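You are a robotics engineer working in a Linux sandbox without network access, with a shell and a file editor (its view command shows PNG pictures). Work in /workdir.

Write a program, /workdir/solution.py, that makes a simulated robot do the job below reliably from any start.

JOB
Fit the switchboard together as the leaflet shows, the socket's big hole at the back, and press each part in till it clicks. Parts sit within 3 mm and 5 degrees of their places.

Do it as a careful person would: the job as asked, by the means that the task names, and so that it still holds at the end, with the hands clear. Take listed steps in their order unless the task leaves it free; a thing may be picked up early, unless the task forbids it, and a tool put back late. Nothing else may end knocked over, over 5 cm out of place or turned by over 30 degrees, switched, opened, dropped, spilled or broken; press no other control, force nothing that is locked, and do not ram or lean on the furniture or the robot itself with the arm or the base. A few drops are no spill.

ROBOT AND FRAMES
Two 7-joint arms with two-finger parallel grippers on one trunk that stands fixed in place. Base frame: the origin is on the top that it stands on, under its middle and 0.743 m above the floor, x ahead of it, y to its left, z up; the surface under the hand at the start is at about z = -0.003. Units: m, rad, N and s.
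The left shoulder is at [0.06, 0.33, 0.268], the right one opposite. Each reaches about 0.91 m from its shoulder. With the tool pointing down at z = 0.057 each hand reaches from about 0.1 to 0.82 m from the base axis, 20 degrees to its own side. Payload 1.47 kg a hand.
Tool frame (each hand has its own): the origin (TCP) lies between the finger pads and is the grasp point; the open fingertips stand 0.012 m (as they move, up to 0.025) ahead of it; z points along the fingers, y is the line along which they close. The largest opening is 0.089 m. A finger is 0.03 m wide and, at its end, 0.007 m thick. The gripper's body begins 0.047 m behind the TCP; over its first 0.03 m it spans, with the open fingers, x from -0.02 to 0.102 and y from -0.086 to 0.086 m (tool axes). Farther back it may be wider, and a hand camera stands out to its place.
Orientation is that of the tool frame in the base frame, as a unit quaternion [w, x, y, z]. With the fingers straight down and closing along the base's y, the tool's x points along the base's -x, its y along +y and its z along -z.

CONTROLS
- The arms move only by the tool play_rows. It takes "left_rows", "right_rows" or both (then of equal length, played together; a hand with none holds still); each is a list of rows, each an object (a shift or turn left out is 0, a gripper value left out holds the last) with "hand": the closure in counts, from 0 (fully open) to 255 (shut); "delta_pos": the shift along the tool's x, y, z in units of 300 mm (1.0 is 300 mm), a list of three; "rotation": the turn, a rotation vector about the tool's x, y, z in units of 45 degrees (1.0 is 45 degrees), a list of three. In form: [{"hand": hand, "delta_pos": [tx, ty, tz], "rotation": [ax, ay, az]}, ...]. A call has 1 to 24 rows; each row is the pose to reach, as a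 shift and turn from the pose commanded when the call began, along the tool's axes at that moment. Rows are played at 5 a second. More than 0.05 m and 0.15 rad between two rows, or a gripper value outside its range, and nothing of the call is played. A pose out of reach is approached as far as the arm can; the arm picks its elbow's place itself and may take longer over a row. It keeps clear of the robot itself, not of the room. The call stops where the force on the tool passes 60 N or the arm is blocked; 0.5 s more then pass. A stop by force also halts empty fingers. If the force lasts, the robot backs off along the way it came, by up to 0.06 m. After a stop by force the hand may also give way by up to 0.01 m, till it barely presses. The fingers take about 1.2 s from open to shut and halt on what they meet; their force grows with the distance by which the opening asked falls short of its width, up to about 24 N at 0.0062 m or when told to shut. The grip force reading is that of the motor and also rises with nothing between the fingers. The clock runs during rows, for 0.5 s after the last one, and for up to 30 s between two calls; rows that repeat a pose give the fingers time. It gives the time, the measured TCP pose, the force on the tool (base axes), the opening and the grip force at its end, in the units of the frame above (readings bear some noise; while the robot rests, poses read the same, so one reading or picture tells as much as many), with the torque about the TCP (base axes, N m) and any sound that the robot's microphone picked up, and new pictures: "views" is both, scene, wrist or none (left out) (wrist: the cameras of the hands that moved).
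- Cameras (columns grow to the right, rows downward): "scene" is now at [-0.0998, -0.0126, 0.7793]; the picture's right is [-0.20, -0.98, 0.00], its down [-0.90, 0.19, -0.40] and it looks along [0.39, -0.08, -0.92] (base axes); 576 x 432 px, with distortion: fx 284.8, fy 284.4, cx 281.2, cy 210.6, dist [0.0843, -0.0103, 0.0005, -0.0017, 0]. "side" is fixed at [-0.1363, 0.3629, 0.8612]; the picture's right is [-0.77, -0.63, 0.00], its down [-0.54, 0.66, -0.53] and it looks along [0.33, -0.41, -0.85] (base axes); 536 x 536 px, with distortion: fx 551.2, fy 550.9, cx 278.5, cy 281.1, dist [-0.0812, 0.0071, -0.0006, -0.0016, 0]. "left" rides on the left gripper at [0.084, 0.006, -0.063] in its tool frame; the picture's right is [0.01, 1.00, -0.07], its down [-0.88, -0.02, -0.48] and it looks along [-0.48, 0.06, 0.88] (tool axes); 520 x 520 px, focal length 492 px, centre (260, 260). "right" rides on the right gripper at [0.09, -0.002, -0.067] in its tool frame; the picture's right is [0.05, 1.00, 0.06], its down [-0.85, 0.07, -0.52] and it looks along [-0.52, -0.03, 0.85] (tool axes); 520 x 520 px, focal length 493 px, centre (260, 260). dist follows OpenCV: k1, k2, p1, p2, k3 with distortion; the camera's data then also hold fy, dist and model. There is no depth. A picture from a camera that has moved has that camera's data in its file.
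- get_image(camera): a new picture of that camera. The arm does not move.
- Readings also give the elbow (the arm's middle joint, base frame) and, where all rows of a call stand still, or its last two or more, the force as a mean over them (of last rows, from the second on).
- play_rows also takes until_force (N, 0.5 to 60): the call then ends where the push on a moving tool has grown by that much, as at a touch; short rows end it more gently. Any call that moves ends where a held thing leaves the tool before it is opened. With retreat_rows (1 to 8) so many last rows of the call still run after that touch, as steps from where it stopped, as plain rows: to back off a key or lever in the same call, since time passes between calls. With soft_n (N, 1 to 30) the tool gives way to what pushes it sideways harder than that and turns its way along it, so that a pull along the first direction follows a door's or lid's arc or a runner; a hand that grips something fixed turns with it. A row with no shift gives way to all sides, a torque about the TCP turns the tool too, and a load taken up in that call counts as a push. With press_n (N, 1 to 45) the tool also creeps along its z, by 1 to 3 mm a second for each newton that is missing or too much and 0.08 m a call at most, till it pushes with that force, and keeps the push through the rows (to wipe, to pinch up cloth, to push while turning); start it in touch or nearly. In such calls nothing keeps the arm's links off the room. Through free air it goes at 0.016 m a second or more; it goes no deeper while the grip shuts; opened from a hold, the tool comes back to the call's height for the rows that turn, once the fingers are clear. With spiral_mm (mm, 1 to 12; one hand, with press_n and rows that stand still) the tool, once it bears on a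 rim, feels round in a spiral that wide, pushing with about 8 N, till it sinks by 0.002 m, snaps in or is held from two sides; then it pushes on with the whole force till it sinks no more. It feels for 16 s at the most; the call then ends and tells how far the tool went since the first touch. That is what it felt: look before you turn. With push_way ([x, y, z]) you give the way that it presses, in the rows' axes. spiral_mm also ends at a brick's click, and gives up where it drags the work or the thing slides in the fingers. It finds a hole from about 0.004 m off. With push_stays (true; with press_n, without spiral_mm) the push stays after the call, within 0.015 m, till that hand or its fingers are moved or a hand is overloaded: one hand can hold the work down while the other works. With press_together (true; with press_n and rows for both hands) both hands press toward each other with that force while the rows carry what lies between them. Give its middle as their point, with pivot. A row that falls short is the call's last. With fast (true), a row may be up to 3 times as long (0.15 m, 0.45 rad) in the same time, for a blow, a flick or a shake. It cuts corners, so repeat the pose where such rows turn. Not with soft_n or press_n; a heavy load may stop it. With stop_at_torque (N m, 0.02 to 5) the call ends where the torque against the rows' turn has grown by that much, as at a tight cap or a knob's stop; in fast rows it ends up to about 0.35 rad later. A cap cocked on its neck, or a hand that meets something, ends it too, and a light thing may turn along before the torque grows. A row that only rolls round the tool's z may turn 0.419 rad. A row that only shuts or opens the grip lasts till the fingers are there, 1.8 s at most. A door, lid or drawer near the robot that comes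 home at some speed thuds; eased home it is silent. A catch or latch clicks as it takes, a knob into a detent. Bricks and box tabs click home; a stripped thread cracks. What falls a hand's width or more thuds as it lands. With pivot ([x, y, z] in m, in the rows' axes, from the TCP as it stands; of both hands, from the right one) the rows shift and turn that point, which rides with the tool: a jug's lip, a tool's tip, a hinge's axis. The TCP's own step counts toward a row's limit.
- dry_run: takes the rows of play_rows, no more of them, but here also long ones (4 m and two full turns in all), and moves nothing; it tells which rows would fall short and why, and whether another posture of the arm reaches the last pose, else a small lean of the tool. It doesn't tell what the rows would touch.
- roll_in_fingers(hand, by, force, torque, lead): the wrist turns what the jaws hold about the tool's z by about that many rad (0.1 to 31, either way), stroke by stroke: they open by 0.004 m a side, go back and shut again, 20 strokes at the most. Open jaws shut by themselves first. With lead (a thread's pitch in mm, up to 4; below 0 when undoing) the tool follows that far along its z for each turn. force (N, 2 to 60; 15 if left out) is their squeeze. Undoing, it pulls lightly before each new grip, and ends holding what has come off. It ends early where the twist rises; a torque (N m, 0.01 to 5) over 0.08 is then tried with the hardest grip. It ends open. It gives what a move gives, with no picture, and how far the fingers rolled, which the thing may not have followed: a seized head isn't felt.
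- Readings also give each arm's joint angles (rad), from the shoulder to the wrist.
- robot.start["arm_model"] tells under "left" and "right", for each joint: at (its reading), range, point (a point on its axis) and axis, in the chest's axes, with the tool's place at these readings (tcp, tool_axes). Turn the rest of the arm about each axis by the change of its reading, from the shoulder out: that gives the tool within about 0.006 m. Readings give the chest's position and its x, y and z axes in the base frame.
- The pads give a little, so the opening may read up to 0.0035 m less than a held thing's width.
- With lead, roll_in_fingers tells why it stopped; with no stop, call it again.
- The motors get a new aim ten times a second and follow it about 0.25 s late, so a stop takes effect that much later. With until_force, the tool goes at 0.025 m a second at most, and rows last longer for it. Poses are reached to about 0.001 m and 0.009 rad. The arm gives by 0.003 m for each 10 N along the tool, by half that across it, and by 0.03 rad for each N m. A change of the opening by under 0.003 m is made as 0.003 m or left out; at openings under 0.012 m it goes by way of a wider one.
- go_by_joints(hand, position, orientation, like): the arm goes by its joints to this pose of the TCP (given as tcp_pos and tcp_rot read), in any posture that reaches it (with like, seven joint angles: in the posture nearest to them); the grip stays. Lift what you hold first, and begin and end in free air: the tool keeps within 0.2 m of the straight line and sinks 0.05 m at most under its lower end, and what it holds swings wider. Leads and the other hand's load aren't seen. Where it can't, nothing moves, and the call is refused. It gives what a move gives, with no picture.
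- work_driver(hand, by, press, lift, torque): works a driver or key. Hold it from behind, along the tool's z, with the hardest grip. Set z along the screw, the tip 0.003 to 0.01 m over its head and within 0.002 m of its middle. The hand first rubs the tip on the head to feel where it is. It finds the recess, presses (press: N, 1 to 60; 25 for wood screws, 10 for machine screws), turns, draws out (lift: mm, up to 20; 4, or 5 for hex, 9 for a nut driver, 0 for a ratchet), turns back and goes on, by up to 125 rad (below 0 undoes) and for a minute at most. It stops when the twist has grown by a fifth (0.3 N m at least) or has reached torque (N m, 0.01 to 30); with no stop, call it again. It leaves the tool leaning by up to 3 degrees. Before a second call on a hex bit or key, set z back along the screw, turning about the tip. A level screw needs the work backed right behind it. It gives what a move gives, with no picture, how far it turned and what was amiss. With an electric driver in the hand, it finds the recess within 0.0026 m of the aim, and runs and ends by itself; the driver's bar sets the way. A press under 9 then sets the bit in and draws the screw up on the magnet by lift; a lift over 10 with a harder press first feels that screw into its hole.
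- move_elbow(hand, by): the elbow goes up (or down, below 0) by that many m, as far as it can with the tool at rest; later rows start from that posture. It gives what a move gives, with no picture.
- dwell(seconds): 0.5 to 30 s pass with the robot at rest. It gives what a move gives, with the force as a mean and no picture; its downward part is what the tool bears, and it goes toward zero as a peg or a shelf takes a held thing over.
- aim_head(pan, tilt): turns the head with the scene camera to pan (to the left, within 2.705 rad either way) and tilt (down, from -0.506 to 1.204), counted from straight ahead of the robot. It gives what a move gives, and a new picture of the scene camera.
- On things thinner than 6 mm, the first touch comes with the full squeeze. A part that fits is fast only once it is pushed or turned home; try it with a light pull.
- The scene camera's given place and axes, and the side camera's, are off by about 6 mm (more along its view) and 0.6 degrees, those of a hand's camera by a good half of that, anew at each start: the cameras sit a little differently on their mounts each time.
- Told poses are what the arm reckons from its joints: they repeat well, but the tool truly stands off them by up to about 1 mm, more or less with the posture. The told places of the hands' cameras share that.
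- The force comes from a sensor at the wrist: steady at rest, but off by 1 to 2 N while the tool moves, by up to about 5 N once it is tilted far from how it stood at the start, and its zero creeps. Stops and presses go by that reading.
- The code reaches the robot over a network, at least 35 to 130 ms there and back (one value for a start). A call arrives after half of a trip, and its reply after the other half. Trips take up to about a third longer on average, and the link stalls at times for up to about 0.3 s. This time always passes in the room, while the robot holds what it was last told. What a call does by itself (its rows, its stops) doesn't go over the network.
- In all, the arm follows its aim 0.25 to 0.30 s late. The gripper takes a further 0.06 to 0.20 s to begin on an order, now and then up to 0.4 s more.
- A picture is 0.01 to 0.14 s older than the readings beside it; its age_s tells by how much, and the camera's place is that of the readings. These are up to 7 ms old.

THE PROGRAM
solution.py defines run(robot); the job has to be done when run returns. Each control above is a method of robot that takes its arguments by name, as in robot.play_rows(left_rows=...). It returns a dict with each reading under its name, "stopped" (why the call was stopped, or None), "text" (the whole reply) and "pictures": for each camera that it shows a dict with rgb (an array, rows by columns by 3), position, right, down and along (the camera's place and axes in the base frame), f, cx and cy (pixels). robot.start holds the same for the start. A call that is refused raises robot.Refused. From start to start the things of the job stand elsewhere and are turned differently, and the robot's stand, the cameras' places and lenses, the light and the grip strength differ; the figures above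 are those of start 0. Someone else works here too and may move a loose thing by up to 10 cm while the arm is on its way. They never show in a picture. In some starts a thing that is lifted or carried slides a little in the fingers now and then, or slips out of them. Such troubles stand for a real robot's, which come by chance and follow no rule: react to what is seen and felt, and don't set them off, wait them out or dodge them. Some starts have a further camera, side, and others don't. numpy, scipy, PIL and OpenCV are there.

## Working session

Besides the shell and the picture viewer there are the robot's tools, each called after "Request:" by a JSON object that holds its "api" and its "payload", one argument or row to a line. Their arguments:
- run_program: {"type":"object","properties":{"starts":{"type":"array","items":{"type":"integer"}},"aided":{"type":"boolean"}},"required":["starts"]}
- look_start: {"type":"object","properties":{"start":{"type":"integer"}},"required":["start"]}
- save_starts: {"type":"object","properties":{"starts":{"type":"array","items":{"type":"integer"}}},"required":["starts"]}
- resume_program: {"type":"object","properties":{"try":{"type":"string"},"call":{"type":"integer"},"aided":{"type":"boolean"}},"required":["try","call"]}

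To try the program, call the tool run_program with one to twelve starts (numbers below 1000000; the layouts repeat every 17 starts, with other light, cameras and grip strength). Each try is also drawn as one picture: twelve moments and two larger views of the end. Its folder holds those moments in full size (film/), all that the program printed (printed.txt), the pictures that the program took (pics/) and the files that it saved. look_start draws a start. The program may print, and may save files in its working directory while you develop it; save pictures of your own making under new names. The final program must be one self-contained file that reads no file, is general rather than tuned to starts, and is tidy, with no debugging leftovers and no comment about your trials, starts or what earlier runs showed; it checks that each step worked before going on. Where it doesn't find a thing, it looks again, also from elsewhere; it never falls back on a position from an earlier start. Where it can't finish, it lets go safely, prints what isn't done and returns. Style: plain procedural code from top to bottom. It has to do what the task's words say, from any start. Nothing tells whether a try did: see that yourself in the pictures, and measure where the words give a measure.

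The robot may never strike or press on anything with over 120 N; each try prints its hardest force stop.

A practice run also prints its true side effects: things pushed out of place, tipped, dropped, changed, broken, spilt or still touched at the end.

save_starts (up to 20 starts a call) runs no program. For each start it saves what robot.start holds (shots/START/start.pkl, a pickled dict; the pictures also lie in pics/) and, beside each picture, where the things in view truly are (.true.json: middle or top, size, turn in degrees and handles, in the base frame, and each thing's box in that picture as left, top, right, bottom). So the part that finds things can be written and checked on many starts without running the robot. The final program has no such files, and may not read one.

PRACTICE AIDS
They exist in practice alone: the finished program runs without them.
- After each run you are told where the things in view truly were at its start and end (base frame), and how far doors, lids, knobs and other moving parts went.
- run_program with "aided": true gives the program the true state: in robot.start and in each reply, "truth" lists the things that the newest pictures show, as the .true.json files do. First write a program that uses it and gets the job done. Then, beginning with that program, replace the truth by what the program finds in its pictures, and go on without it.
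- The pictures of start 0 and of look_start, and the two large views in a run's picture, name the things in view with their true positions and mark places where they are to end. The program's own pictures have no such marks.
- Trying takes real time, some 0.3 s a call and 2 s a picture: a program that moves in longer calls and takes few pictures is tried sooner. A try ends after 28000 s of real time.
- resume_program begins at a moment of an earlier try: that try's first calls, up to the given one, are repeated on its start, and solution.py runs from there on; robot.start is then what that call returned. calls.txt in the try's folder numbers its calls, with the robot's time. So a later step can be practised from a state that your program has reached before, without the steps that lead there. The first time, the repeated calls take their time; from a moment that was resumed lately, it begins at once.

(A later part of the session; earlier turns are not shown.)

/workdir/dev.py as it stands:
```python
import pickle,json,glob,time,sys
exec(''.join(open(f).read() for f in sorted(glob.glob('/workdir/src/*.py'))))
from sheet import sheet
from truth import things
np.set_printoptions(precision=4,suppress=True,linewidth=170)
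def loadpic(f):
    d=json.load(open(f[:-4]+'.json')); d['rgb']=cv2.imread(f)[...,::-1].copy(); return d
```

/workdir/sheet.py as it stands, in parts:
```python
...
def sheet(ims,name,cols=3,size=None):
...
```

```bash
cd /workdir && cat src/d_body.py src/e_motion.py exp1.py
```

```text
# ---------------------------------------------------------------- what is known of the world

world = {}


def begin(robot):
    start = robot.start
    world.clear()
    world.update(robot=robot, now=dict(start), table=-0.004, scale=1.0, parts=[], walls=[], leaflet=None,
                 room=None, views=[], random=np.random.default_rng(0), aim={}, mount={}, trued={},
                 held=dict.fromkeys(HANDS), fix={camera: np.eye(4) for camera in HANDS + ("scene",)})
    for hand in HANDS:
        world["aim"][hand] = tool_pose(hand)
        world["mount"][hand] = inverse(tool_pose(hand)) @ told_pose(start["pictures"][hand])


def tool_pose(hand):
    now = world["now"]
    return frame(now[hand + "_tcp_pos"], Rotation.from_quat(np.roll(now[hand + "_tcp_rot"], -1)).as_rotvec())


def told_pose(picture):
    axes = np.c_[picture["right"], picture["down"], picture["along"]]
    return frame(picture["position"], Rotation.from_matrix(axes).as_rotvec())


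def posture_now(hand):
    return np.array(world["now"][hand + "_joint angles"])


def gap_now(hand):
    return world["now"][hand + "_finger_gap"]


# ---------------------------------------------------------------- the robot's bulk
# Balls (x, y, z, radius), written in mm in the links' frames.

def beads(*stops, step=40.0):
    """Balls strung along a path."""
    stops = np.array(stops, float)
    runs = [np.linspace(a, b, int(np.linalg.norm(b[:3] - a[:3]) / step) + 1, endpoint=False)
            for a, b in zip(stops, stops[1:])]
    return np.vstack(runs + [stops[-1:]]) * MM


FULL_GAP = 0.0888
FINGER_HALF_WIDTH = 0.015
LINK_BALLS = [
    beads((0, 0, -230, 50), (0, 0, -10, 52), (0, 30, 0, 52)),
    beads((0, 74, -10, 52), (0, 74, 120, 52), (0, 0, 110, 50), (0, 0, 190, 46)),
    beads((0, 0, -70, 45), (52, 18, 0, 50)),
    beads((0, -50, 0, 48), (-77, -48, 40, 48), (-77, -40, 90, 46), (-77, 0, 75, 48), (-77, 0, 170, 46)),
    beads((0, 0, -150, 44), (0, -48, -95, 40), (0, -48, -5, 42)),
    beads((0, 14, 0, 46), (-76, 8, 0, 48), (-76, 0, 40, 42), (-76, 0, 78, 42)),
]
GRIPPER_BALLS = np.vstack([beads((0, side * 16, -130, 36), (0, side * 24, -70, 30), step=25) for side in (-1, 1)]
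                          + [beads((-37, 0, -100, 27)), beads((45, 0, -115, 12), (70, 0, -97, 12), step=20)])
MAST_BALLS = np.vstack([beads((0, 0, 15, 54), (0, 0, 60, 40)), beads((-7, 0, 115, 21), (-165, 0, 720, 21), step=25),
                        beads((-150, 0, 800, 100))])
STAND_BOXES = [(frame([-0.018, 0, 0.1]), np.array([0.094, 0.028, 0.012]))] + [
    (frame([0.05, side * 0.33, 0]), np.array([0.085, 0.07, 0.008])) for side in (-1, 1)]
PARKED = np.array([1.8, -0.3, 0.0, 0.9, 0.0, -0.6, 0.0])
ROOM_CORNER, ROOM_CELL, ROOM_CELLS = np.array([-0.3, -1.1, 0.0]), 0.01, (125, 220, 45)
TALLEST = 0.29


def tip_reach(gap):
    """How far the fingertips stand ahead of the TCP."""
    return np.interp(gap, [0, 0.02, 0.04, 0.06, 0.075, FULL_GAP], [0.0243, 0.0252, 0.024, 0.021, 0.0172, 0.012])


def hand_balls(hand, gap):
    """The gripper with its camera and knuckles, and apart from them its fingers."""
    half, tip = gap / 2 / MM, tip_reach(gap) / MM
    knuckle = (np.interp(half, [0, 20, 44], [41, 61, 78]), np.interp(half, [0, 20, 44], [-38, -47, -66]))
    bulk = [GRIPPER_BALLS, np.r_[carry(world["mount"][hand], -0.013 * Z), 0.02]]
    fingers = []
    for side in (-1, 1):
        bulk.append(beads((0, side * 45, -80, 10), (0, side * knuckle[0], knuckle[1], 11),
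                          (0, side * (half + 11), tip - 46, 13), step=14))
        for x in (-1, 0, 1):
            fingers += [beads((11.5 * x, side * (half + 3.5), tip - 3.5, 4), (9 * x, side * (half + 7), tip - 14, 7),
                              (9 * x, side * (half + 8), tip - 40, 8), step=12)]
    return np.vstack(bulk), np.vstack(fingers)


def placed(poses, balls):
    """Balls carried along by each of the poses."""
    centres = balls[:, :3] @ poses[:, :3, :3].transpose(0, 2, 1) + poses[:, None, :3, 3]
    return np.concatenate([centres, np.broadcast_to(balls[:, 3:], centres.shape[:2] + (1,))], 2)


def arm_balls(hand, postures):
    return [placed(MIRROR[hand] @ poses, balls) for poses, balls in zip(link_frames(postures), LINK_BALLS)]


def ball_gaps(balls, others):
    a, b = balls[..., :3], others[..., :3]
    squares = (a ** 2).sum(-1)[..., None] + (b ** 2).sum(-1)[..., None, :] - 2 * a @ np.swapaxes(b, -1, -2)
    return (np.sqrt(np.abs(squares)) - balls[..., 3:] - others[..., None, :, 3]).min((1, 2))


def box_gaps(balls, boxes):
    gaps = np.ones(len(balls))
    for pose, half in boxes:
        outside = np.abs((balls[..., :3] - pose[:3, 3]) @ pose[:3, :3]) - half
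        gaps = np.minimum(gaps, (np.linalg.norm(outside.clip(0, None), axis=2) - balls[..., 3]).min(1))
    return gaps


def room_gaps(balls):
    """The distance to the walls, the leaflet and whatever else stands about."""
    centres, radii = balls[..., :3], balls[..., 3]
    if world["room"] is None:
        return np.ones(len(balls))
    cells = np.moveaxis((centres - ROOM_CORNER) / ROOM_CELL, -1, 0)
    gaps = np.maximum(ndimage.map_coordinates(world["room"], cells, order=1, mode="nearest"), centres[..., 2] - TALLEST)
    for normal, offset in world["walls"]:
        gaps = np.minimum(gaps, offset - centres[..., :2] @ normal)
    return np.minimum((gaps - radii).min(1), box_gaps(balls, world["leaflet"]["boxes"] if world["leaflet"] else []))


def part_box(part):
    corners = SHAPES[part["kind"]]["corners"] * world["scale"]
    return part["pose"] @ frame((corners.min(0) + corners.max(0)) / 2), np.ptp(corners, axis=0) / 2


def part_boxes(apart_from=()):
    skipped = [id(part) for part in apart_from] + [id(held["part"]) for held in world["held"].values() if held]
    return [part_box(part) for part in world["parts"] if part["pose"] is not None and id(part) not in skipped]


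def hand_clearance(hand, poses, gap, touching=()):
    """The room to spare round the hand at these tool poses; the fingers may touch the parts named."""
    bulk, fingers = (placed(poses, balls) for balls in hand_balls(hand, gap))
    whole = np.concatenate([bulk, fingers], 1)
    return np.min([(bulk[..., 2] - bulk[..., 3]).min(1) - world["table"] - 0.006,
                   box_gaps(bulk, part_boxes(touching)) - 0.004,
                   3 * box_gaps(fingers, part_boxes(touching)),
                   box_gaps(whole, STAND_BOXES) - 0.005, ball_gaps(whole, MAST_BALLS) - 0.005,
                   room_gaps(bulk) - 0.005, 2 * room_gaps(fingers)], axis=0)


def arm_clearance(hand, postures, gap, other_posture):
    """The room to spare round the arm in these postures, and between the hand and the arms."""
    links = arm_balls(hand, postures)
    bulk = placed(tool_poses(hand, postures), hand_balls(hand, gap)[0])
    moving, outer = np.concatenate(links[1:], 1), np.concatenate(links[4:] + [bulk], 1)
    other = np.concatenate(arm_balls(OTHER[hand], other_posture), 1)[0]
    return np.min([(moving[..., 2] - moving[..., 3]).min(1) - world["table"] - 0.05,
                   room_gaps(moving) - 0.015, box_gaps(moving, STAND_BOXES[:1]) - 0.01,
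                   ball_gaps(moving, MAST_BALLS) - 0.01,
                   ball_gaps(np.concatenate([moving, bulk], 1), other) - 0.015,
                   ball_gaps(outer, np.concatenate(links[:2], 1)) - 0.015,
                   ball_gaps(bulk, np.concatenate(links[2:5], 1)) - 0.01], axis=0)


# ---------------------------------------------------------------- moving

def call(control, **arguments):
    reply = getattr(world["robot"], control)(**arguments)
    world["now"].update(reply)
    return reply


def tightness(clearance):
    return np.where(clearance < 0, np.inf, (1 - clearance / 0.025).clip(0, None) ** 2)


def strain(postures):
    """Least for an elbow that stands high, with all joints well inside their ranges."""
    spare = np.minimum(postures - JOINT_LOW, JOINT_HIGH - postures)
    upper = link_frames(postures)[2]
    return (3 * upper[:, 2, 1] ** 2 + (postures ** 2) @ [0.02, 0.15, 0.15, 0, 0.12, 0, 0.01]
            + ((1 - spare / 0.3).clip(0, None) ** 2).sum(1))


def reach(hand, poses, gap, touching=()):
    """The cost of passing through these nearby poses, and the best posture for the first; inf if there is none."""
    cost = tightness(hand_clearance(hand, np.array(poses), gap, touching).min())
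    if cost == np.inf:
        return np.inf, None
    first = postures_for(hand, poses[0])
    first = first[np.argsort(strain(first))[:30:2]]
    costs, postures = np.full(len(first), cost), first
    for pose in poses:
        options = postures_for(hand, pose)
        if not len(options):
            return np.inf, None
        steps = np.abs(postures[:, None] - options).max(2)
        postures = options[steps.argmin(1)]
        costs += np.where(steps.min(1) < 0.6, 0, np.inf)
        costs += (strain(postures) + tightness(arm_clearance(hand, postures, gap, PARKED))) / len(poses)
    return costs.min(), first[costs.argmin()]


def travel_clearance(hand, postures):
    poses, gap, held = tool_poses(hand, postures), gap_now(hand), world["held"][hand]
    lowest = hand_balls(hand, gap)[1]
    if held:
        points = carry(held["in_hand"], SHAPES[held["part"]["kind"]]["points"][::8] * world["scale"])
        lowest = np.vstack([lowest, np.c_[points, np.full(len(points), 2 * MM)]])
    lowest = placed(poses, lowest)
    return np.min([hand_clearance(hand, poses, gap), arm_clearance(hand, postures, gap, posture_now(OTHER[hand])),
                   lowest[..., 2].min(1) - world["table"] - 0.035, room_gaps(lowest), ball_gaps(lowest, MAST_BALLS),
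                   box_gaps(lowest, part_boxes() + STAND_BOXES)], axis=0)


def leg_is_clear(hand, start, end):
    """Whether the straight way in joint space is free; near its ends it may be as tight as they are."""
    length = np.abs(end - start).max()
    along = np.linspace(0, 1, int(length / 0.04) + 2)
    clearance = travel_clearance(hand, start + along[:, None] * (end - start))
    needed = np.minimum(clearance[0] + 0.02 * length * along, clearance[-1] + 0.02 * length * (1 - along))
    return (clearance >= np.minimum(needed - 0.003, 0.012)).all()


def waypoints(hand, ends, scatter):
    """Free postures that a way between two postures might pass through."""
    stops = []
    for end in ends:
        for rise in (0.06, 0.13, 0.2, 0.3):
            options = postures_for(hand, shifted(tool_poses(hand, end)[0], rise * Z))
            stops += sorted(options, key=lambda option: np.abs(option - end).sum())[:1]
    for share in (0, 0.5, 1):
        middle = ends[0] + share * (ends[1] - ends[0])
        bearing = heading(link_frames(middle)[4][0, :3, 3] - SHOULDER)
        for lean, bend in ((-0.2, 2.55), (-0.35, 2.45), (-0.45, 2.1), (-0.4, 1.7)):
            stops.append([bearing, lean, 0, bend, 0, np.pi - lean - bend, middle[6]])
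    stops = np.array(stops)
    extra = stops[world["random"].integers(len(stops), size=scatter)] + world["random"].normal(0, 0.3, (scatter, 7))
    stops = np.vstack([stops, extra]).clip(JOINT_LOW + 0.1, JOINT_HIGH - 0.1)
    return stops[travel_clearance(hand, stops) > 0.008]


def find_way(hand, goal, scatter):
    """The shortest chain of free legs from the present posture to the goal, or None."""
    ends = np.array([posture_now(hand), goal])
    nodes = np.vstack([ends, waypoints(hand, ends, scatter)])
    places = tool_poses(hand, nodes)[:, :3, 3]
    lengths = (0.2 + np.abs(nodes[:, None] - nodes).max(2) + 4 * np.linalg.norm(places[:, None] - places, axis=2))
    checked = set()
    for _ in range(150):
        before = dijkstra(lengths, indices=1, return_predecessors=True)[1]
        if before[0] < 0:
            return None
        chain = [0]
        while chain[-1] != 1:
            chain.append(before[chain[-1]])
        for a, b in zip(chain, chain[1:]):
            if (a, b) not in checked and not leg_is_clear(hand, nodes[a], nodes[b]):
                lengths[a, b] = lengths[b, a] = 0
                break
            checked.add((a, b))
        else:
            return nodes[chain]
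    return None


def go_leg(hand, start, end):
    """Go straight in joint space, in pieces along which the tool keeps near its straight line."""
    poses = tool_poses(hand, np.linspace(start, end, 15))
    path = poses[:, :3, 3]
    strays = np.linalg.norm(path - np.linspace(path[0], path[-1], 15), axis=1).max() > 0.15
    if strays or path[:, 2].min() < path[[0, -1], 2].min() - 0.03:
        return go_leg(hand, start, (start + end) / 2) and go_leg(hand, (start + end) / 2, end)
    try:
        reply = call("go_by_joints", hand=hand, position=path[-1].tolist(), like=end.tolist(),
                     orientation=np.roll(Rotation.from_matrix(poses[-1, :3, :3]).as_quat(), 1).tolist())
    except world["robot"].Refused:
        return False
    world["aim"][hand] = poses[-1]
    return not reply["stopped"] and np.abs(posture_now(hand) - end).max() < 0.35


def travel(hand, goal):
    """Bring the arm into a posture by a free way; tells whether the tool got there."""
    for scatter in (0, 25, 60):
        way = find_way(hand, goal, scatter)
        if way is not None:
            all(go_leg(hand, a, b) for a, b in zip(way, way[1:]))
            distance, angle = apart(tool_pose(hand), tool_poses(hand, goal)[0])
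            if distance < 0.005 and angle < 0.03:
                return True
    return False


def park(hand):
    """Stand the arm upright over its foot, out of the other one's way."""
    return np.abs(posture_now(hand) - PARKED).max() < 0.5 or travel(hand, PARKED)


def work_at(hand, posture):
    return park(OTHER[hand]) and travel(hand, posture)


def slide(hand, pose, step=0.02, still=0, **options):
    """Move the tool along a straight line."""
    distance, angle = apart(world["aim"][hand], tool_pose(hand))
    start = world["aim"][hand] if distance < 0.002 and angle < 0.02 else tool_pose(hand)
    distance, angle = apart(start, pose)
    count = min(int(max(distance / step, angle / 0.1)) + 1, 24 - still)
    change = inverse(start) @ pose
    rows = [{"delta_pos": (share * change[:3, 3] / 0.3).tolist(),
             "rotation": (share * turn_of(change) / (np.pi / 4)).tolist()}
            for share in np.minimum(np.arange(1, count + still + 1) / count, 1)]
    reply = call("play_rows", **{hand + "_rows": rows}, **options)
    world["aim"][hand] = tool_pose(hand) if reply["stopped"] else pose
    return reply


def set_gap(hand, gap):
    closure = int(np.clip(round(255 * (1 - gap / FULL_GAP)), 0, 255))
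    return call("play_rows", **{hand + "_rows": [{"hand": closure}] * 2})


import pickle,time
LOG=[]
def rec(c,r):
    LOG.append((c,r['pictures'][c],{k:v for k,v in world['now'].items() if k!='pictures'}))
def run(robot):
    begin(robot)
    for h in HANDS:
        T=tool_pose(h); slide(h,shifted(T,(0.38-T[2,3])*Z),0.04)
        t=time.process_time(); print('park',park(h),time.process_time()-t,posture_now(h),world['now']['time'])
    for pan in (-1.2,0,1.2):
        rec('scene',call('aim_head',pan=pan,tilt=1.1))
    P=np.array([t['centre'] for t in robot.start['truth'] if 'ledger' not in t['name'] and 'leaf' not in t['name']])
    for h in HANDS:
        for x,y in ((0.2,0.08),(0.38,0.1),(0.36,0.32),(0.38,0.55)):
            y*=1 if h=='left' else -1
            if np.linalg.norm(P[:,:2]-[x,y],axis=1).min()>0.2: continue
            opts=[]
            for yaw in np.arange(0,6.2,0.52):
                T=tool_down([0,0,0],yaw,0.5); T[:3,3]=np.array([x,y,0.45])-carry(T,world['mount'][h][:3,3])
                opts.append(reach(h,[T],FULL_GAP))
            c,q=min(opts,key=lambda o:o[0])
            t=time.process_time(); ok=work_at(h,q); print(h,x,y,round(c,2),q.round(2),ok,round(time.process_time()-t,2),world['now']['time'])
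            call('dwell',seconds=0.5)
            rec(h,call('get_image',camera=h))
    pickle.dump(LOG,open('log.pkl','wb'))
    
```

```bash
cd /workdir && cat t3.py; ls runs; cat shots/0/pics/*scene*.true.json | head -150
```

```text
from dev import *
import re
def mkview(p,hand):
    T=np.eye(4); R=np.c_[p['right'],p['down'],p['along']]; U,_,V=np.linalg.svd(R); T[:3,:3]=U@V; T[:3,3]=p['position']
    return dict(told=T,f=p['f'],c=np.array([p['cx'],p['cy']]),img=cv2.GaussianBlur(p['rgb'].astype('f4'),(0,0),0.7),rgb=p['rgb'],hand=hand)
def proj(v,P):
    Q=carry(inverse(v['pose']),P); return Q[:,:2]/Q[:,2:]*v['f']*v['fs']+v['c']-0.5
L=pickle.load(open('runs/003_start0/log.pkl','rb'))
V={i:mkview(l[1],l[0]) for i,l in enumerate(L) if l[0] in HANDS}
for k,f in enumerate(sorted(glob.glob('runs/002_start0/pics/*_right.png'))[1:]): V[100+k]=mkview(loadpic(f),'right')
P=dict(pitch=23.6,bw=20.4,bl=34.4,sw=44.,floor=10.,ch=9.,ww=143.,wl=41.,body_w=19.6,body_l=33.6,sbw=43.2,cap0=21.,cap1=30.,cham=1.5,chz=3.,rw=17.,rl=32.,lw=14.,ll=24.,shr=3.,W=56.,H=32.,h1y=9.,h1r=3.6,h2x=9.5,h2y=-8.,h2r=2.6,cw=22.8,cl=40.,scw=46.4,kr=9.,kh=15.,bary=9.,barw=4.,cL=190.,cW=56.)
def mod(P,cw,bw,stuff):
    c=2*P['cham']
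    return [loft([oblong(bw-c,P['body_l']-c,0),oblong(bw,P['body_l'],P['chz']),oblong(bw,P['body_l'],P['cap0'])],'dark'),block(cw,P['cl'],P['cap0'],P['cap1'],stuff)]
def solids(n,P):
    if n=='back': return [block(190,P['W'],0,P['H'],'grey'),block(P['sw'],P['bl'],P['floor'],P['H'],'hole',-2*P['pitch'])]+[block(P['bw'],P['bl'],P['floor'],P['H'],'hole',(k-.5)*P['pitch']) for k in range(4)]+[block(140,P['barw'],P['floor']-.1,P['floor'],'c',0,y*P['bary']) for y in (-1,1)]
    if n=='cover': return [block(P['cL'],P['cW'],0,P['ch'],'b'),block(P['ww'],P['wl'],0,P['ch'],'hole')]
    if n=='socket': return mod(P,P['scw'],P['sbw'],'w')+[drum([(r,P['cap1']-1),(r,P['cap1'])],'d',x,y) for r,x,y in ((P['h1r'],0,P['h1y']),(P['h2r'],P['h2x'],P['h2y']),(P['h2r'],-P['h2x'],P['h2y']))]
    if n=='knob': return [drum([(P['kr'],0),(P['kr'],P['kh'])],'d')]
    m=mod(P,P['cw'],P['body_w'],'w')
    if n[:2]=='sw': return m+[block(P['rw'],P['rl'],P['cap1'],32,'w')]
    if n=='pilot': return m+[block(P['lw'],P['ll'],P['cap1'],31.5,'w')]
    if n=='dimmer': return m+[drum([(P['shr'],P['cap1']),(P['shr'],37),(P['shr']-1,38.5)],'w')]
s=1.052
def tp(c,yaw,tilt,h): return frame(c,np.radians(yaw)*Z)@frame(turn=np.radians(tilt)*Y)@frame([0,0,-h/2*s*MM])
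O={'back':(tp([.183,-.093,.014],93,0,32),[100,101,102,103,104,111,42,43,44,47,48]),
'cover':(tp([.287,-.093,.002],-92,0,9),[101,104,111,112,42,44,47,48]),
'socket':(tp([.046,-.096,.013],-156,0,30),[100,106,107,108,109]),
'knob':(tp([.338,-.273,.005],-95,0,15),[110,39,42,49]),
'pilot':(tp([.204,.102,.0085],-133,-83,31.5),[3,6,7,10,11,12,13]),
'dimmer':(tp([.248,.171,.009],-90,-83,38.5),[3,6,7,10,11,13]),
'sw1':(tp([.039,.151,.009],133,-83,32),[14,18]),
'sw2':(tp([.201,-.346,.009],24,-83,32),[33,34,37,38,30])}
pose={n:o[0] for n,o in O.items()}
HE={h:np.eye(4) for h in HANDS}; FS={h:1. for h in HANDS}
used=sorted({i for o in O.values() for i in o[1]}); OFF={i:np.zeros(6) for i in used}
def pts(n,P,ref):
    rows=[]
    for so,r in zip(solids(n,P),ref):
        for (a,b,*_),(a0,b0,*_) in zip(so['edges'],r['edges']):
            c=max(1,round(np.linalg.norm(b0-a0)/(1.5*MM))); rows.append(a+(b-a)*((np.arange(c)+.5)/c)[:,None])
    return np.vstack(rows)
names=list(P); NP=len(names)
for it,R in enumerate([14,14,10,8,5,5,4,3,3,2,2,2,2,2]):
    N=NP+1+14+6*len(O)+6*len(used); H=np.zeros((N,N)); b=np.zeros(N); rs={}
    for i,v in V.items(): v['pose']=v['told']@HE[v['hand']]@(frame(OFF[i][:3],OFF[i][3:]) if i in OFF else np.eye(4)); v['fs']=FS[v['hand']]; v['draw']=[]
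    for k,(n,(_,vs)) in enumerate(O.items()):
        so=solids(n,P); sh=shape_of(so)
        dP=np.stack([(pts(n,{**P,m:P[m]+.01},so)-sh['points'])/.01 for m in names],2) if it>3 else np.zeros((len(sh['points']),3,NP))
        T=pose[n]
        for i in vs:
            v=V[i]; eye=carry(inverse(T),v['pose'][:3,3])/s; p=sh['points']
            f1=((eye-p)*sh['first']).sum(1)>0; f2=((eye-p)*sh['second']).sum(1)>0
            W=carry(T,p*s); uv=proj(v,W)
            ok=~hidden(so,p,eye)&(~sh['faint']|(f1!=f2))&(uv>5).all(1)&(uv<515).all(1)&~((uv[:,1]>345)&(abs(uv[:,0]-260)>150))
            W=W[ok];uv=uv[ok]
            if not len(W): continue
            t=unit(proj(v,W+sh['tangents'][ok]@T[:3,:3].T*1e-4)-uv); nn=t[:,::-1]*[1,-1]
            d=np.arange(-R-1,R+1.01,.25)
            prof=sum(cv2.remap(v['img'],(uv[:,None]+d[None,:,None]*nn[:,None]+a*t[:,None]).astype('f4'),None,cv2.INTER_CUBIC) for a in (-1,0,1))/3
            g=np.linalg.norm(prof[:,4:]-prof[:,:-4],axis=2); d=d[2:-2]
            pk=(g[:,1:-1]>=g[:,:-2])&(g[:,1:-1]>g[:,2:]); j=(pk*np.sqrt(g[:,1:-1])*np.exp(-.5*(d[1:-1]/R)**2)).argmax(1)+1; a=np.arange(len(j))
            r=d[j]+.25*.5*(g[a,j-1]-g[a,j+1])/np.minimum(g[a,j-1]-2*g[a,j]+g[a,j+1],-1e-6)*pk.any(1)
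            w=pk.any(1)*np.clip((g[a,j]-3)/8,0,1)/(1+(r/(R/5))**2)
            G=np.stack([((proj(v,W+e*1e-5)-uv)*nn).sum(1)/1e-5 for e in np.eye(3)],1)
            J=np.zeros((len(r),N)); J[:,:NP]=np.einsum('nj,njm->nm',G@T[:3,:3],dP[ok])*s
            J[:,NP]=(G*(W-T[:3,3])).sum(1)/s
            C=v['pose']; Jc=-np.c_[G@C[:3,:3],np.cross(W-C[:3,3],G)@C[:3,:3]]
            o=NP+1+7*HANDS.index(v['hand']); J[:,o:o+6]=Jc; J[:,o+6]=((uv-260)*nn).sum(1)
            o=NP+15+6*k; J[:,o:o+6]=np.c_[G,np.cross(W-T[:3,3],G)]
            o=NP+15+6*len(O)+6*used.index(i); J[:,o:o+6]=Jc
            w=w/(R/2)**2
            H+=J.T@(J*w[:,None]); b+=J.T@(w*r); rs.setdefault(n,[]).append(r[g[a,j]>6]); v['draw'].append(uv)
    sig=np.r_[[2]*NP,.003 if it<4 else .05,([.004]*3+[.006]*3+[1e-5 if it<8 else .01])*2,([.001]*3+[.01]*3)*len(O),([.0004]*3+[.001]*3)*len(used)]
    x0=np.r_[[0]*NP,0,np.concatenate([np.r_[HE[h][:3,3],turn_of(HE[h]),FS[h]-1] for h in HANDS]),[0]*6*len(O),np.concatenate([OFF[i] for i in used])]
    x=np.linalg.solve(H+np.diag(sig**-2.),b-x0/sig**2)
    for m,dx in zip(names,x): P[m]+=dx
    s+=x[NP]
    for k,h in enumerate(HANDS): o=NP+1+7*k; HE[h]=HE[h]@frame(x[o:o+3],x[o+3:o+6]); FS[h]+=x[o+6]
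    for k,n in enumerate(O): o=NP+15+6*k; T=pose[n]; pose[n]=frame(T[:3,3]+x[o:o+3],x[o+3:o+6])@frame(-T[:3,3])@T
    for k,i in enumerate(used): o=NP+15+6*len(O)+6*k; OFF[i]+=x[o:o+6]
print({n:round(float(np.median(abs(np.concatenate(r)))),2) for n,r in rs.items()})
print(s,FS,{k:round(float(v),2) for k,v in P.items()})
for h in HANDS: print(HE[h][:3,3]*1e3,turn_of(HE[h]))
for n,T in pose.items(): print(n,T[:3,3],np.degrees(np.arccos(T[2,2])),np.degrees(heading(T[:,0])))
print(np.array(list(OFF.values())).std(0)*1e3)
ims=[]
for i,k in ((102,0),(111,1),(106,0),(39,0),(6,0),(6,1),(14,0),(34,0)):
    v=V[i]; uv=v['draw'][k]; lo=uv.min(0)-10; z=400/(np.ptp(uv,axis=0).max()+20)
    I=cv2.warpAffine(np.uint8(255*(v['rgb']/255)**.7),np.array([[z,0,-lo[0]*z],[0,z,-lo[1]*z]]),(400,400),flags=cv2.INTER_CUBIC)
    for p in (uv-lo)*z: cv2.circle(I,tuple(np.round(p).astype(int)),1,(0,255,0),-1)
    ims.append(I[::-1,::-1])
sheet(ims,'a',4)
pickle.dump((HE,pose,s),open('he0.pkl','wb'))
002_start0
003_start0
005_start0
006_start13
007_start1
007_start10
007_start12
007_start16
007_start2
007_start3
007_start4
007_start5
007_start6
007_start7
007_start8
007_start9
{"time_s": 0.0, "things": [{"name": "switchboard back", "centre": [0.183, -0.093, 0.014], "size": [0.2, 0.059, 0.034], "yaw": 93.0, "tilt": 0, "foot_top_z": [-0.003, 0.031], "box": [253, 204, 327, 243]}, {"name": "socket module", "centre": [0.046, -0.096, 0.013], "size": [0.049, 0.042, 0.032], "yaw": -156.0, "tilt": 0, "foot_top_z": [-0.003, 0.029], "box": [290, 257, 314, 282]}, {"name": "switch module", "centre": [0.039, 0.151, 0.009], "size": [0.024, 0.042, 0.034], "yaw": 133.0, "tilt": 83, "foot_top_z": [-0.006, 0.023], "box": [199, 284, 220, 303]}, {"name": "switch module", "centre": [0.254, -0.33, 0.009], "size": [0.024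, 0.042, 0.034], "yaw": 23.0, "tilt": 83, "foot_top_z": [-0.006, 0.023], "box": [353, 180, 371, 196]}, {"name": "pilot light module", "centre": [0.204, 0.102, 0.008], "size": [0.024, 0.042, 0.033], "yaw": -133.0, "tilt": 83, "foot_top_z": [-0.006, 0.023], "box": [212, 221, 230, 239]}, {"name": "dimmer module", "centre": [0.248, 0.171, 0.009], "size": [0.024, 0.042, 0.04], "yaw": -90.0, "tilt": 83, "foot_top_z": [-0.006, 0.024], "box": [188, 213, 203, 230]}, {"name": "cover plate", "centre": [0.287, -0.093, 0.002], "size": [0.2, 0.059, 0.009], "yaw": -92.0, "tilt": 0, "foot_top_z": [-0.003, 0.007], "box": [248, 180, 317, 208]}, {"name": "dimmer knob", "centre": [0.338, -0.273, 0.005], "size": [0.019, 0.019, 0.016], "yaw": -95.0, "tilt": 0, "foot_top_z": [-0.003, 0.013], "box": [332, 165, 339, 173]}, {"name": "switchboard leaflet", "centre": [0.509, -0.1, 0.132], "size": [0.426, 0.195, 0.269], "yaw": -92.0, "tilt": 0, "foot_top_z": [-0.003, 0.266], "box": [186, 37, 345, 170]}, {"name": "green ledger", "centre": [0.355, 0.419, 0.021], "size": [0.153, 0.209, 0.048], "yaw": -50.0, "tilt": 180, "foot_top_z": [-0.003, 0.045], "box": [46, 160, 151, 247]}]}
```

```bash
cd /workdir && cat sheet.py truth.py; cat t5.py | head -50; cat t6.py | head -60; cat > t7.py <<'E'
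from dev import *
ims=[]
for r in ['007_start1','007_start8','006_start13','007_start9']:
    L=pickle.load(open(f'runs/{r}/log.pkl','rb'))
    ims+=[l[1]['rgb'] for l in L if l[0]=='scene'][::-1]
sheet(ims,'a',3,(576,432))
E
python t7.py
```

```text
import cv2,numpy as np
def sheet(ims,name,cols=3,size=None):
    if size: ims=[cv2.resize(i,size,interpolation=cv2.INTER_AREA if i.shape[1]>size[0] else cv2.INTER_CUBIC) for i in ims]
    h=max(i.shape[0] for i in ims); w=max(i.shape[1] for i in ims)
    rows=(len(ims)+cols-1)//cols
    out=np.zeros((rows*h,cols*w,3),np.uint8)
    for k,i in enumerate(ims):
        if i.ndim==2: i=np.dstack([i]*3)
        out[k//cols*h:k//cols*h+i.shape[0],k%cols*w:k%cols*w+i.shape[1]]=i
    cv2.imwrite('/workdir/v/'+name+'.png',out[...,::-1])
import json,pickle,glob,numpy as np
def things(s):
    seen={}
    for f in glob.glob(f'/workdir/shots/{s}/pics/*.true.json'):
        for t in json.load(open(f))['things']: seen[(t['name'],tuple(t['centre']))]=t
    return list(seen.values())
from dev import *
L=pickle.load(open('runs/003_start0/log.pkl','rb'))
D=[(l[1],l[2]) for l in L if l[0] in('scene','side')]
for s in range(40):
    d=pickle.load(open(f'shots/{s}/start.pkl','rb')); D+=[(d['pictures'][c],d) for c in ('scene','side') if c in d['pictures']]
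def bgmask(p):
    I=np.log(cv2.GaussianBlur(p['rgb'].astype('f4'),(0,0),.8)+4)
    w=np.median(I[(I[...,0]>np.percentile(I[...,0],85))&(I.max(2)<5.53)],axis=0)
    I=I-w; return ((I[...,2]-I[...,0])>.2)&(I[...,2]>-1.4)
M=[bgmask(p) for p,_ in D]
st=.005
boxes=[((-.1,.1),(-.14,.14),(-.2,.1)),((-.1,.1),(-.14,.14),(-.07,.23)),((-.08,.12),(-.14,.14),(-.2,.1)),((-.14,.06),(-.14,.14),(-.07,.23)),((-.1,.1),(-.14,.14),(-.2,.1)),((-.14,.06),(-.14,.14),(-.12,.18)),((-.08,.12),(-.14,.14),(-.25,.05))]
ims=[[],[]]
for k,B in enumerate(boxes):
    ax=[np.arange(a,b+1e-6,st) for a,b in B]; G=np.stack(np.meshgrid(*ax,indexing='ij'),-1); P=G.reshape(-1,3)
    n=np.zeros(len(P));b=n.copy()
    for (p,r),m in zip(D,M):
        R=np.c_[p['right'],p['down'],p['along']]
        for h in HANDS:
            Q=(carry(MIRROR[h]@link_frames(r[h+'_joint angles'])[k][0],P)-p['position'])@R
            xy=Q[:,:2]/np.maximum(Q[:,2:],.01); r2=(xy**2).sum(1); uv=np.round(xy*(1+p['dist'][0]*r2+p['dist'][1]*r2**2)[:,None]*p['f']+[p['cx'],p['cy']]).astype(int)
            ok=(r2<2)&(uv>=0).all(1)&(uv<m.shape[::-1]).all(1); n+=ok; b[ok]+=m[uv[ok,1],uv[ok,0]]
    F=ndimage.gaussian_filter((b/np.maximum(n,1)).reshape(G.shape[:3]),.6)
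    for j,(pr,a) in enumerate(((F.min(1),0),(F.min(0),1))):
        I=np.uint8(255*np.clip(1-(pr.T-pr.min())/.16,0,1)); I=cv2.cvtColor(cv2.resize(I,None,fx=5,fy=5,interpolation=cv2.INTER_LINEAR),cv2.COLOR_GRAY2RGB)
        for t in np.arange(-.25,.26,.05):
            c=(0,255,0) if abs(t)<1e-6 else (60,90,200)
            cv2.line(I,(int((t-B[a][0])*1000+2),0),(int((t-B[a][0])*1000+2),999),c); cv2.line(I,(0,int((t-B[2][0])*1000+2)),(999,int((t-B[2][0])*1000+2)),c)
        ims[j].append(I)
pickle.dump((ims,boxes),open('carve.pkl','wb'))
sheet([np.hstack([a,a[:,:8]*0+128,b,a[:,:25]*0]) for a,b in zip(*ims)],'a',3)
from dev import *
L=pickle.load(open('runs/005_start0/log.pkl','rb')); HE,_,_=pickle.load(open('he0.pkl','rb'))
def cam(p,h):
    T=np.eye(4); T[:3,:3]=np.c_[p['right'],p['down'],p['along']]; T[:3,3]=p['position']; return T@HE[h]
def rect(p,h,T,u,v,ur,vr,z,grid):
    a,b=np.meshgrid(np.arange(*ur,1/z),np.arange(*vr,1/z))
    Q=carry(inverse(cam(p,h))@T,(a[...,None]*u+b[...,None]*v)*MM)
    I=cv2.remap(np.uint8(255*(p['rgb']/255)**.7),(Q[...,:2]/Q[...,2:]*p['f']+259.5).astype('f4'),None,cv2.INTER_CUBIC)
    J=I.copy()
    J[(abs(a%grid)<.5/z)|(abs(b%grid)<.5/z)]=(255,255,0); I=I//4*3+J//4; I[(abs(a)<.5/z)|(abs(b)<.5/z)]=(0,255,0)
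    return I
ims=[]
for i,u in ((1,X),(2,Y),(4,Y)):
    ims.append(rect(L[i][1],'left',tool_poses('right',L[i][2]['right_joint angles'])[0],u,Z,(-120,120),(-190,40),2,20))
L=pickle.load(open('runs/003_start0/log.pkl','rb'))
for i in (18,27,30):
    ims.append(rect(L[i][1],L[i][0],frame([0,0,.1]),X,-Y,(-140,100),(-115,115),2,20))
sheet(ims,'a',3)
def tri(*obs):
    A=0;b=0
    for i,x,y in obs:
        T=cam(L[i][1],L[i][0]); d=unit(T[:3,:3]@[(519-x-259.5)/L[i][1]['f'],(519-y-259.5)/L[i][1]['f'],1]); M=np.eye(3)-np.outer(d,d); A=A+M; b=b+M@T[:3,3]
    return np.linalg.solve(A,b)
print(tri((18,236*4/3,105*4/3),(30,206,389)))
```

View /workdir/v/a.png

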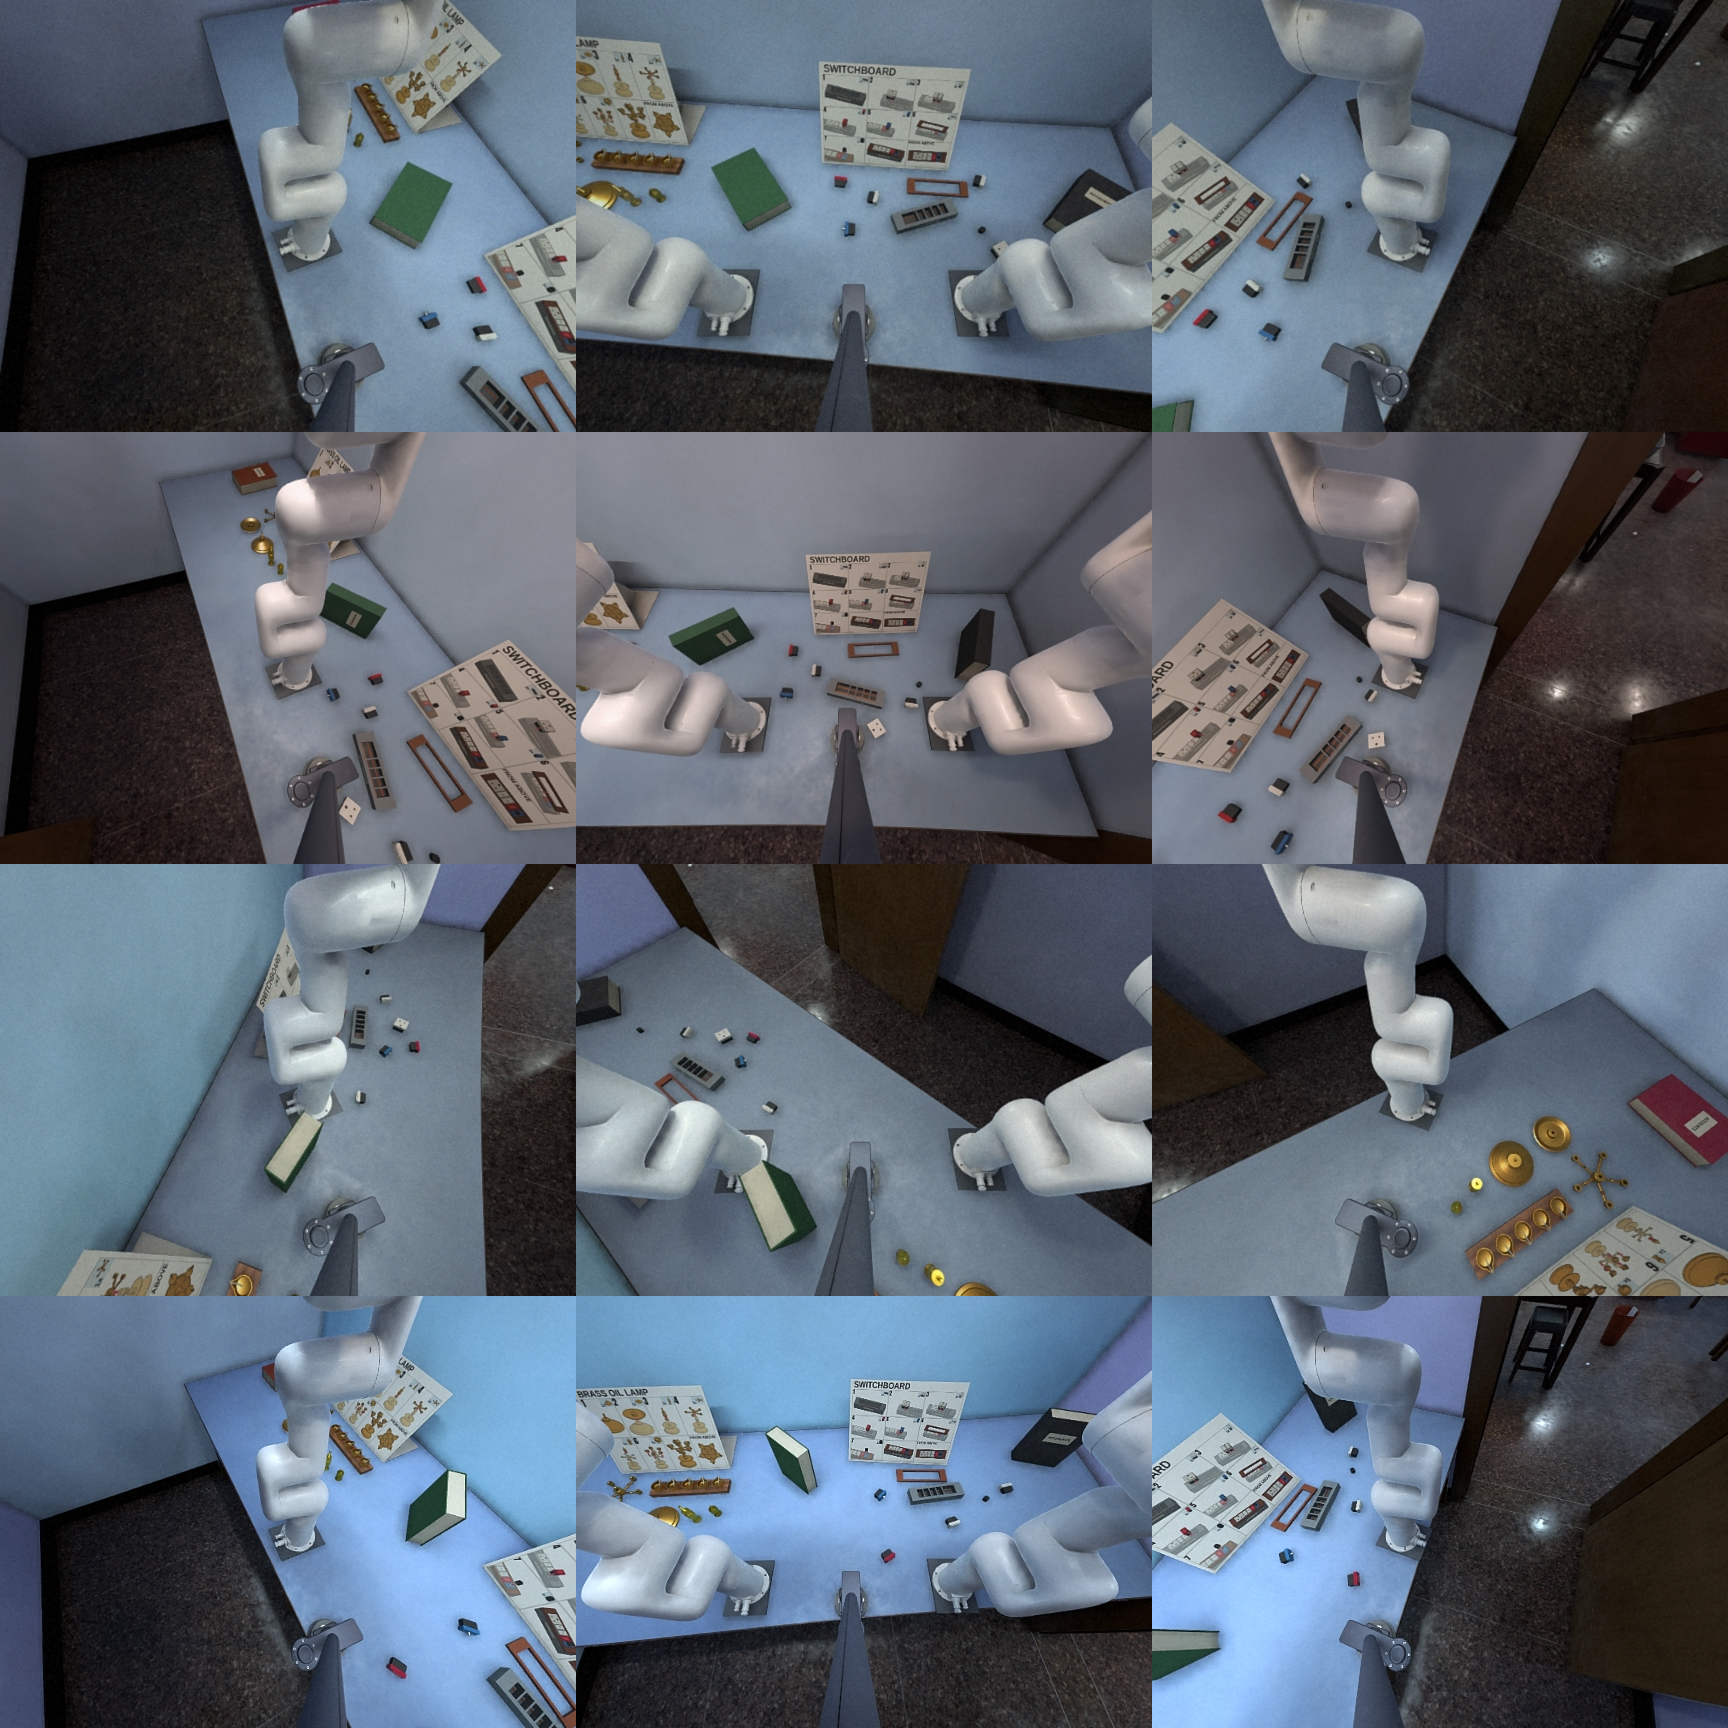

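```bash
cd /workdir && cat > t7.py <<'E'
from dev import *
ims=[]
for r in ['007_start1','007_start8','006_start13','007_start9']:
    L=pickle.load(open(f'runs/{r}/log.pkl','rb'))
    w=[l[1]['rgb'] for l in L if l[0]!='scene']; print(len(w)); ims+=(w+w)[:4]
sheet(ims,'a',4,(420,420))
E
python t7.py
```

```text
6
6
2
4
```

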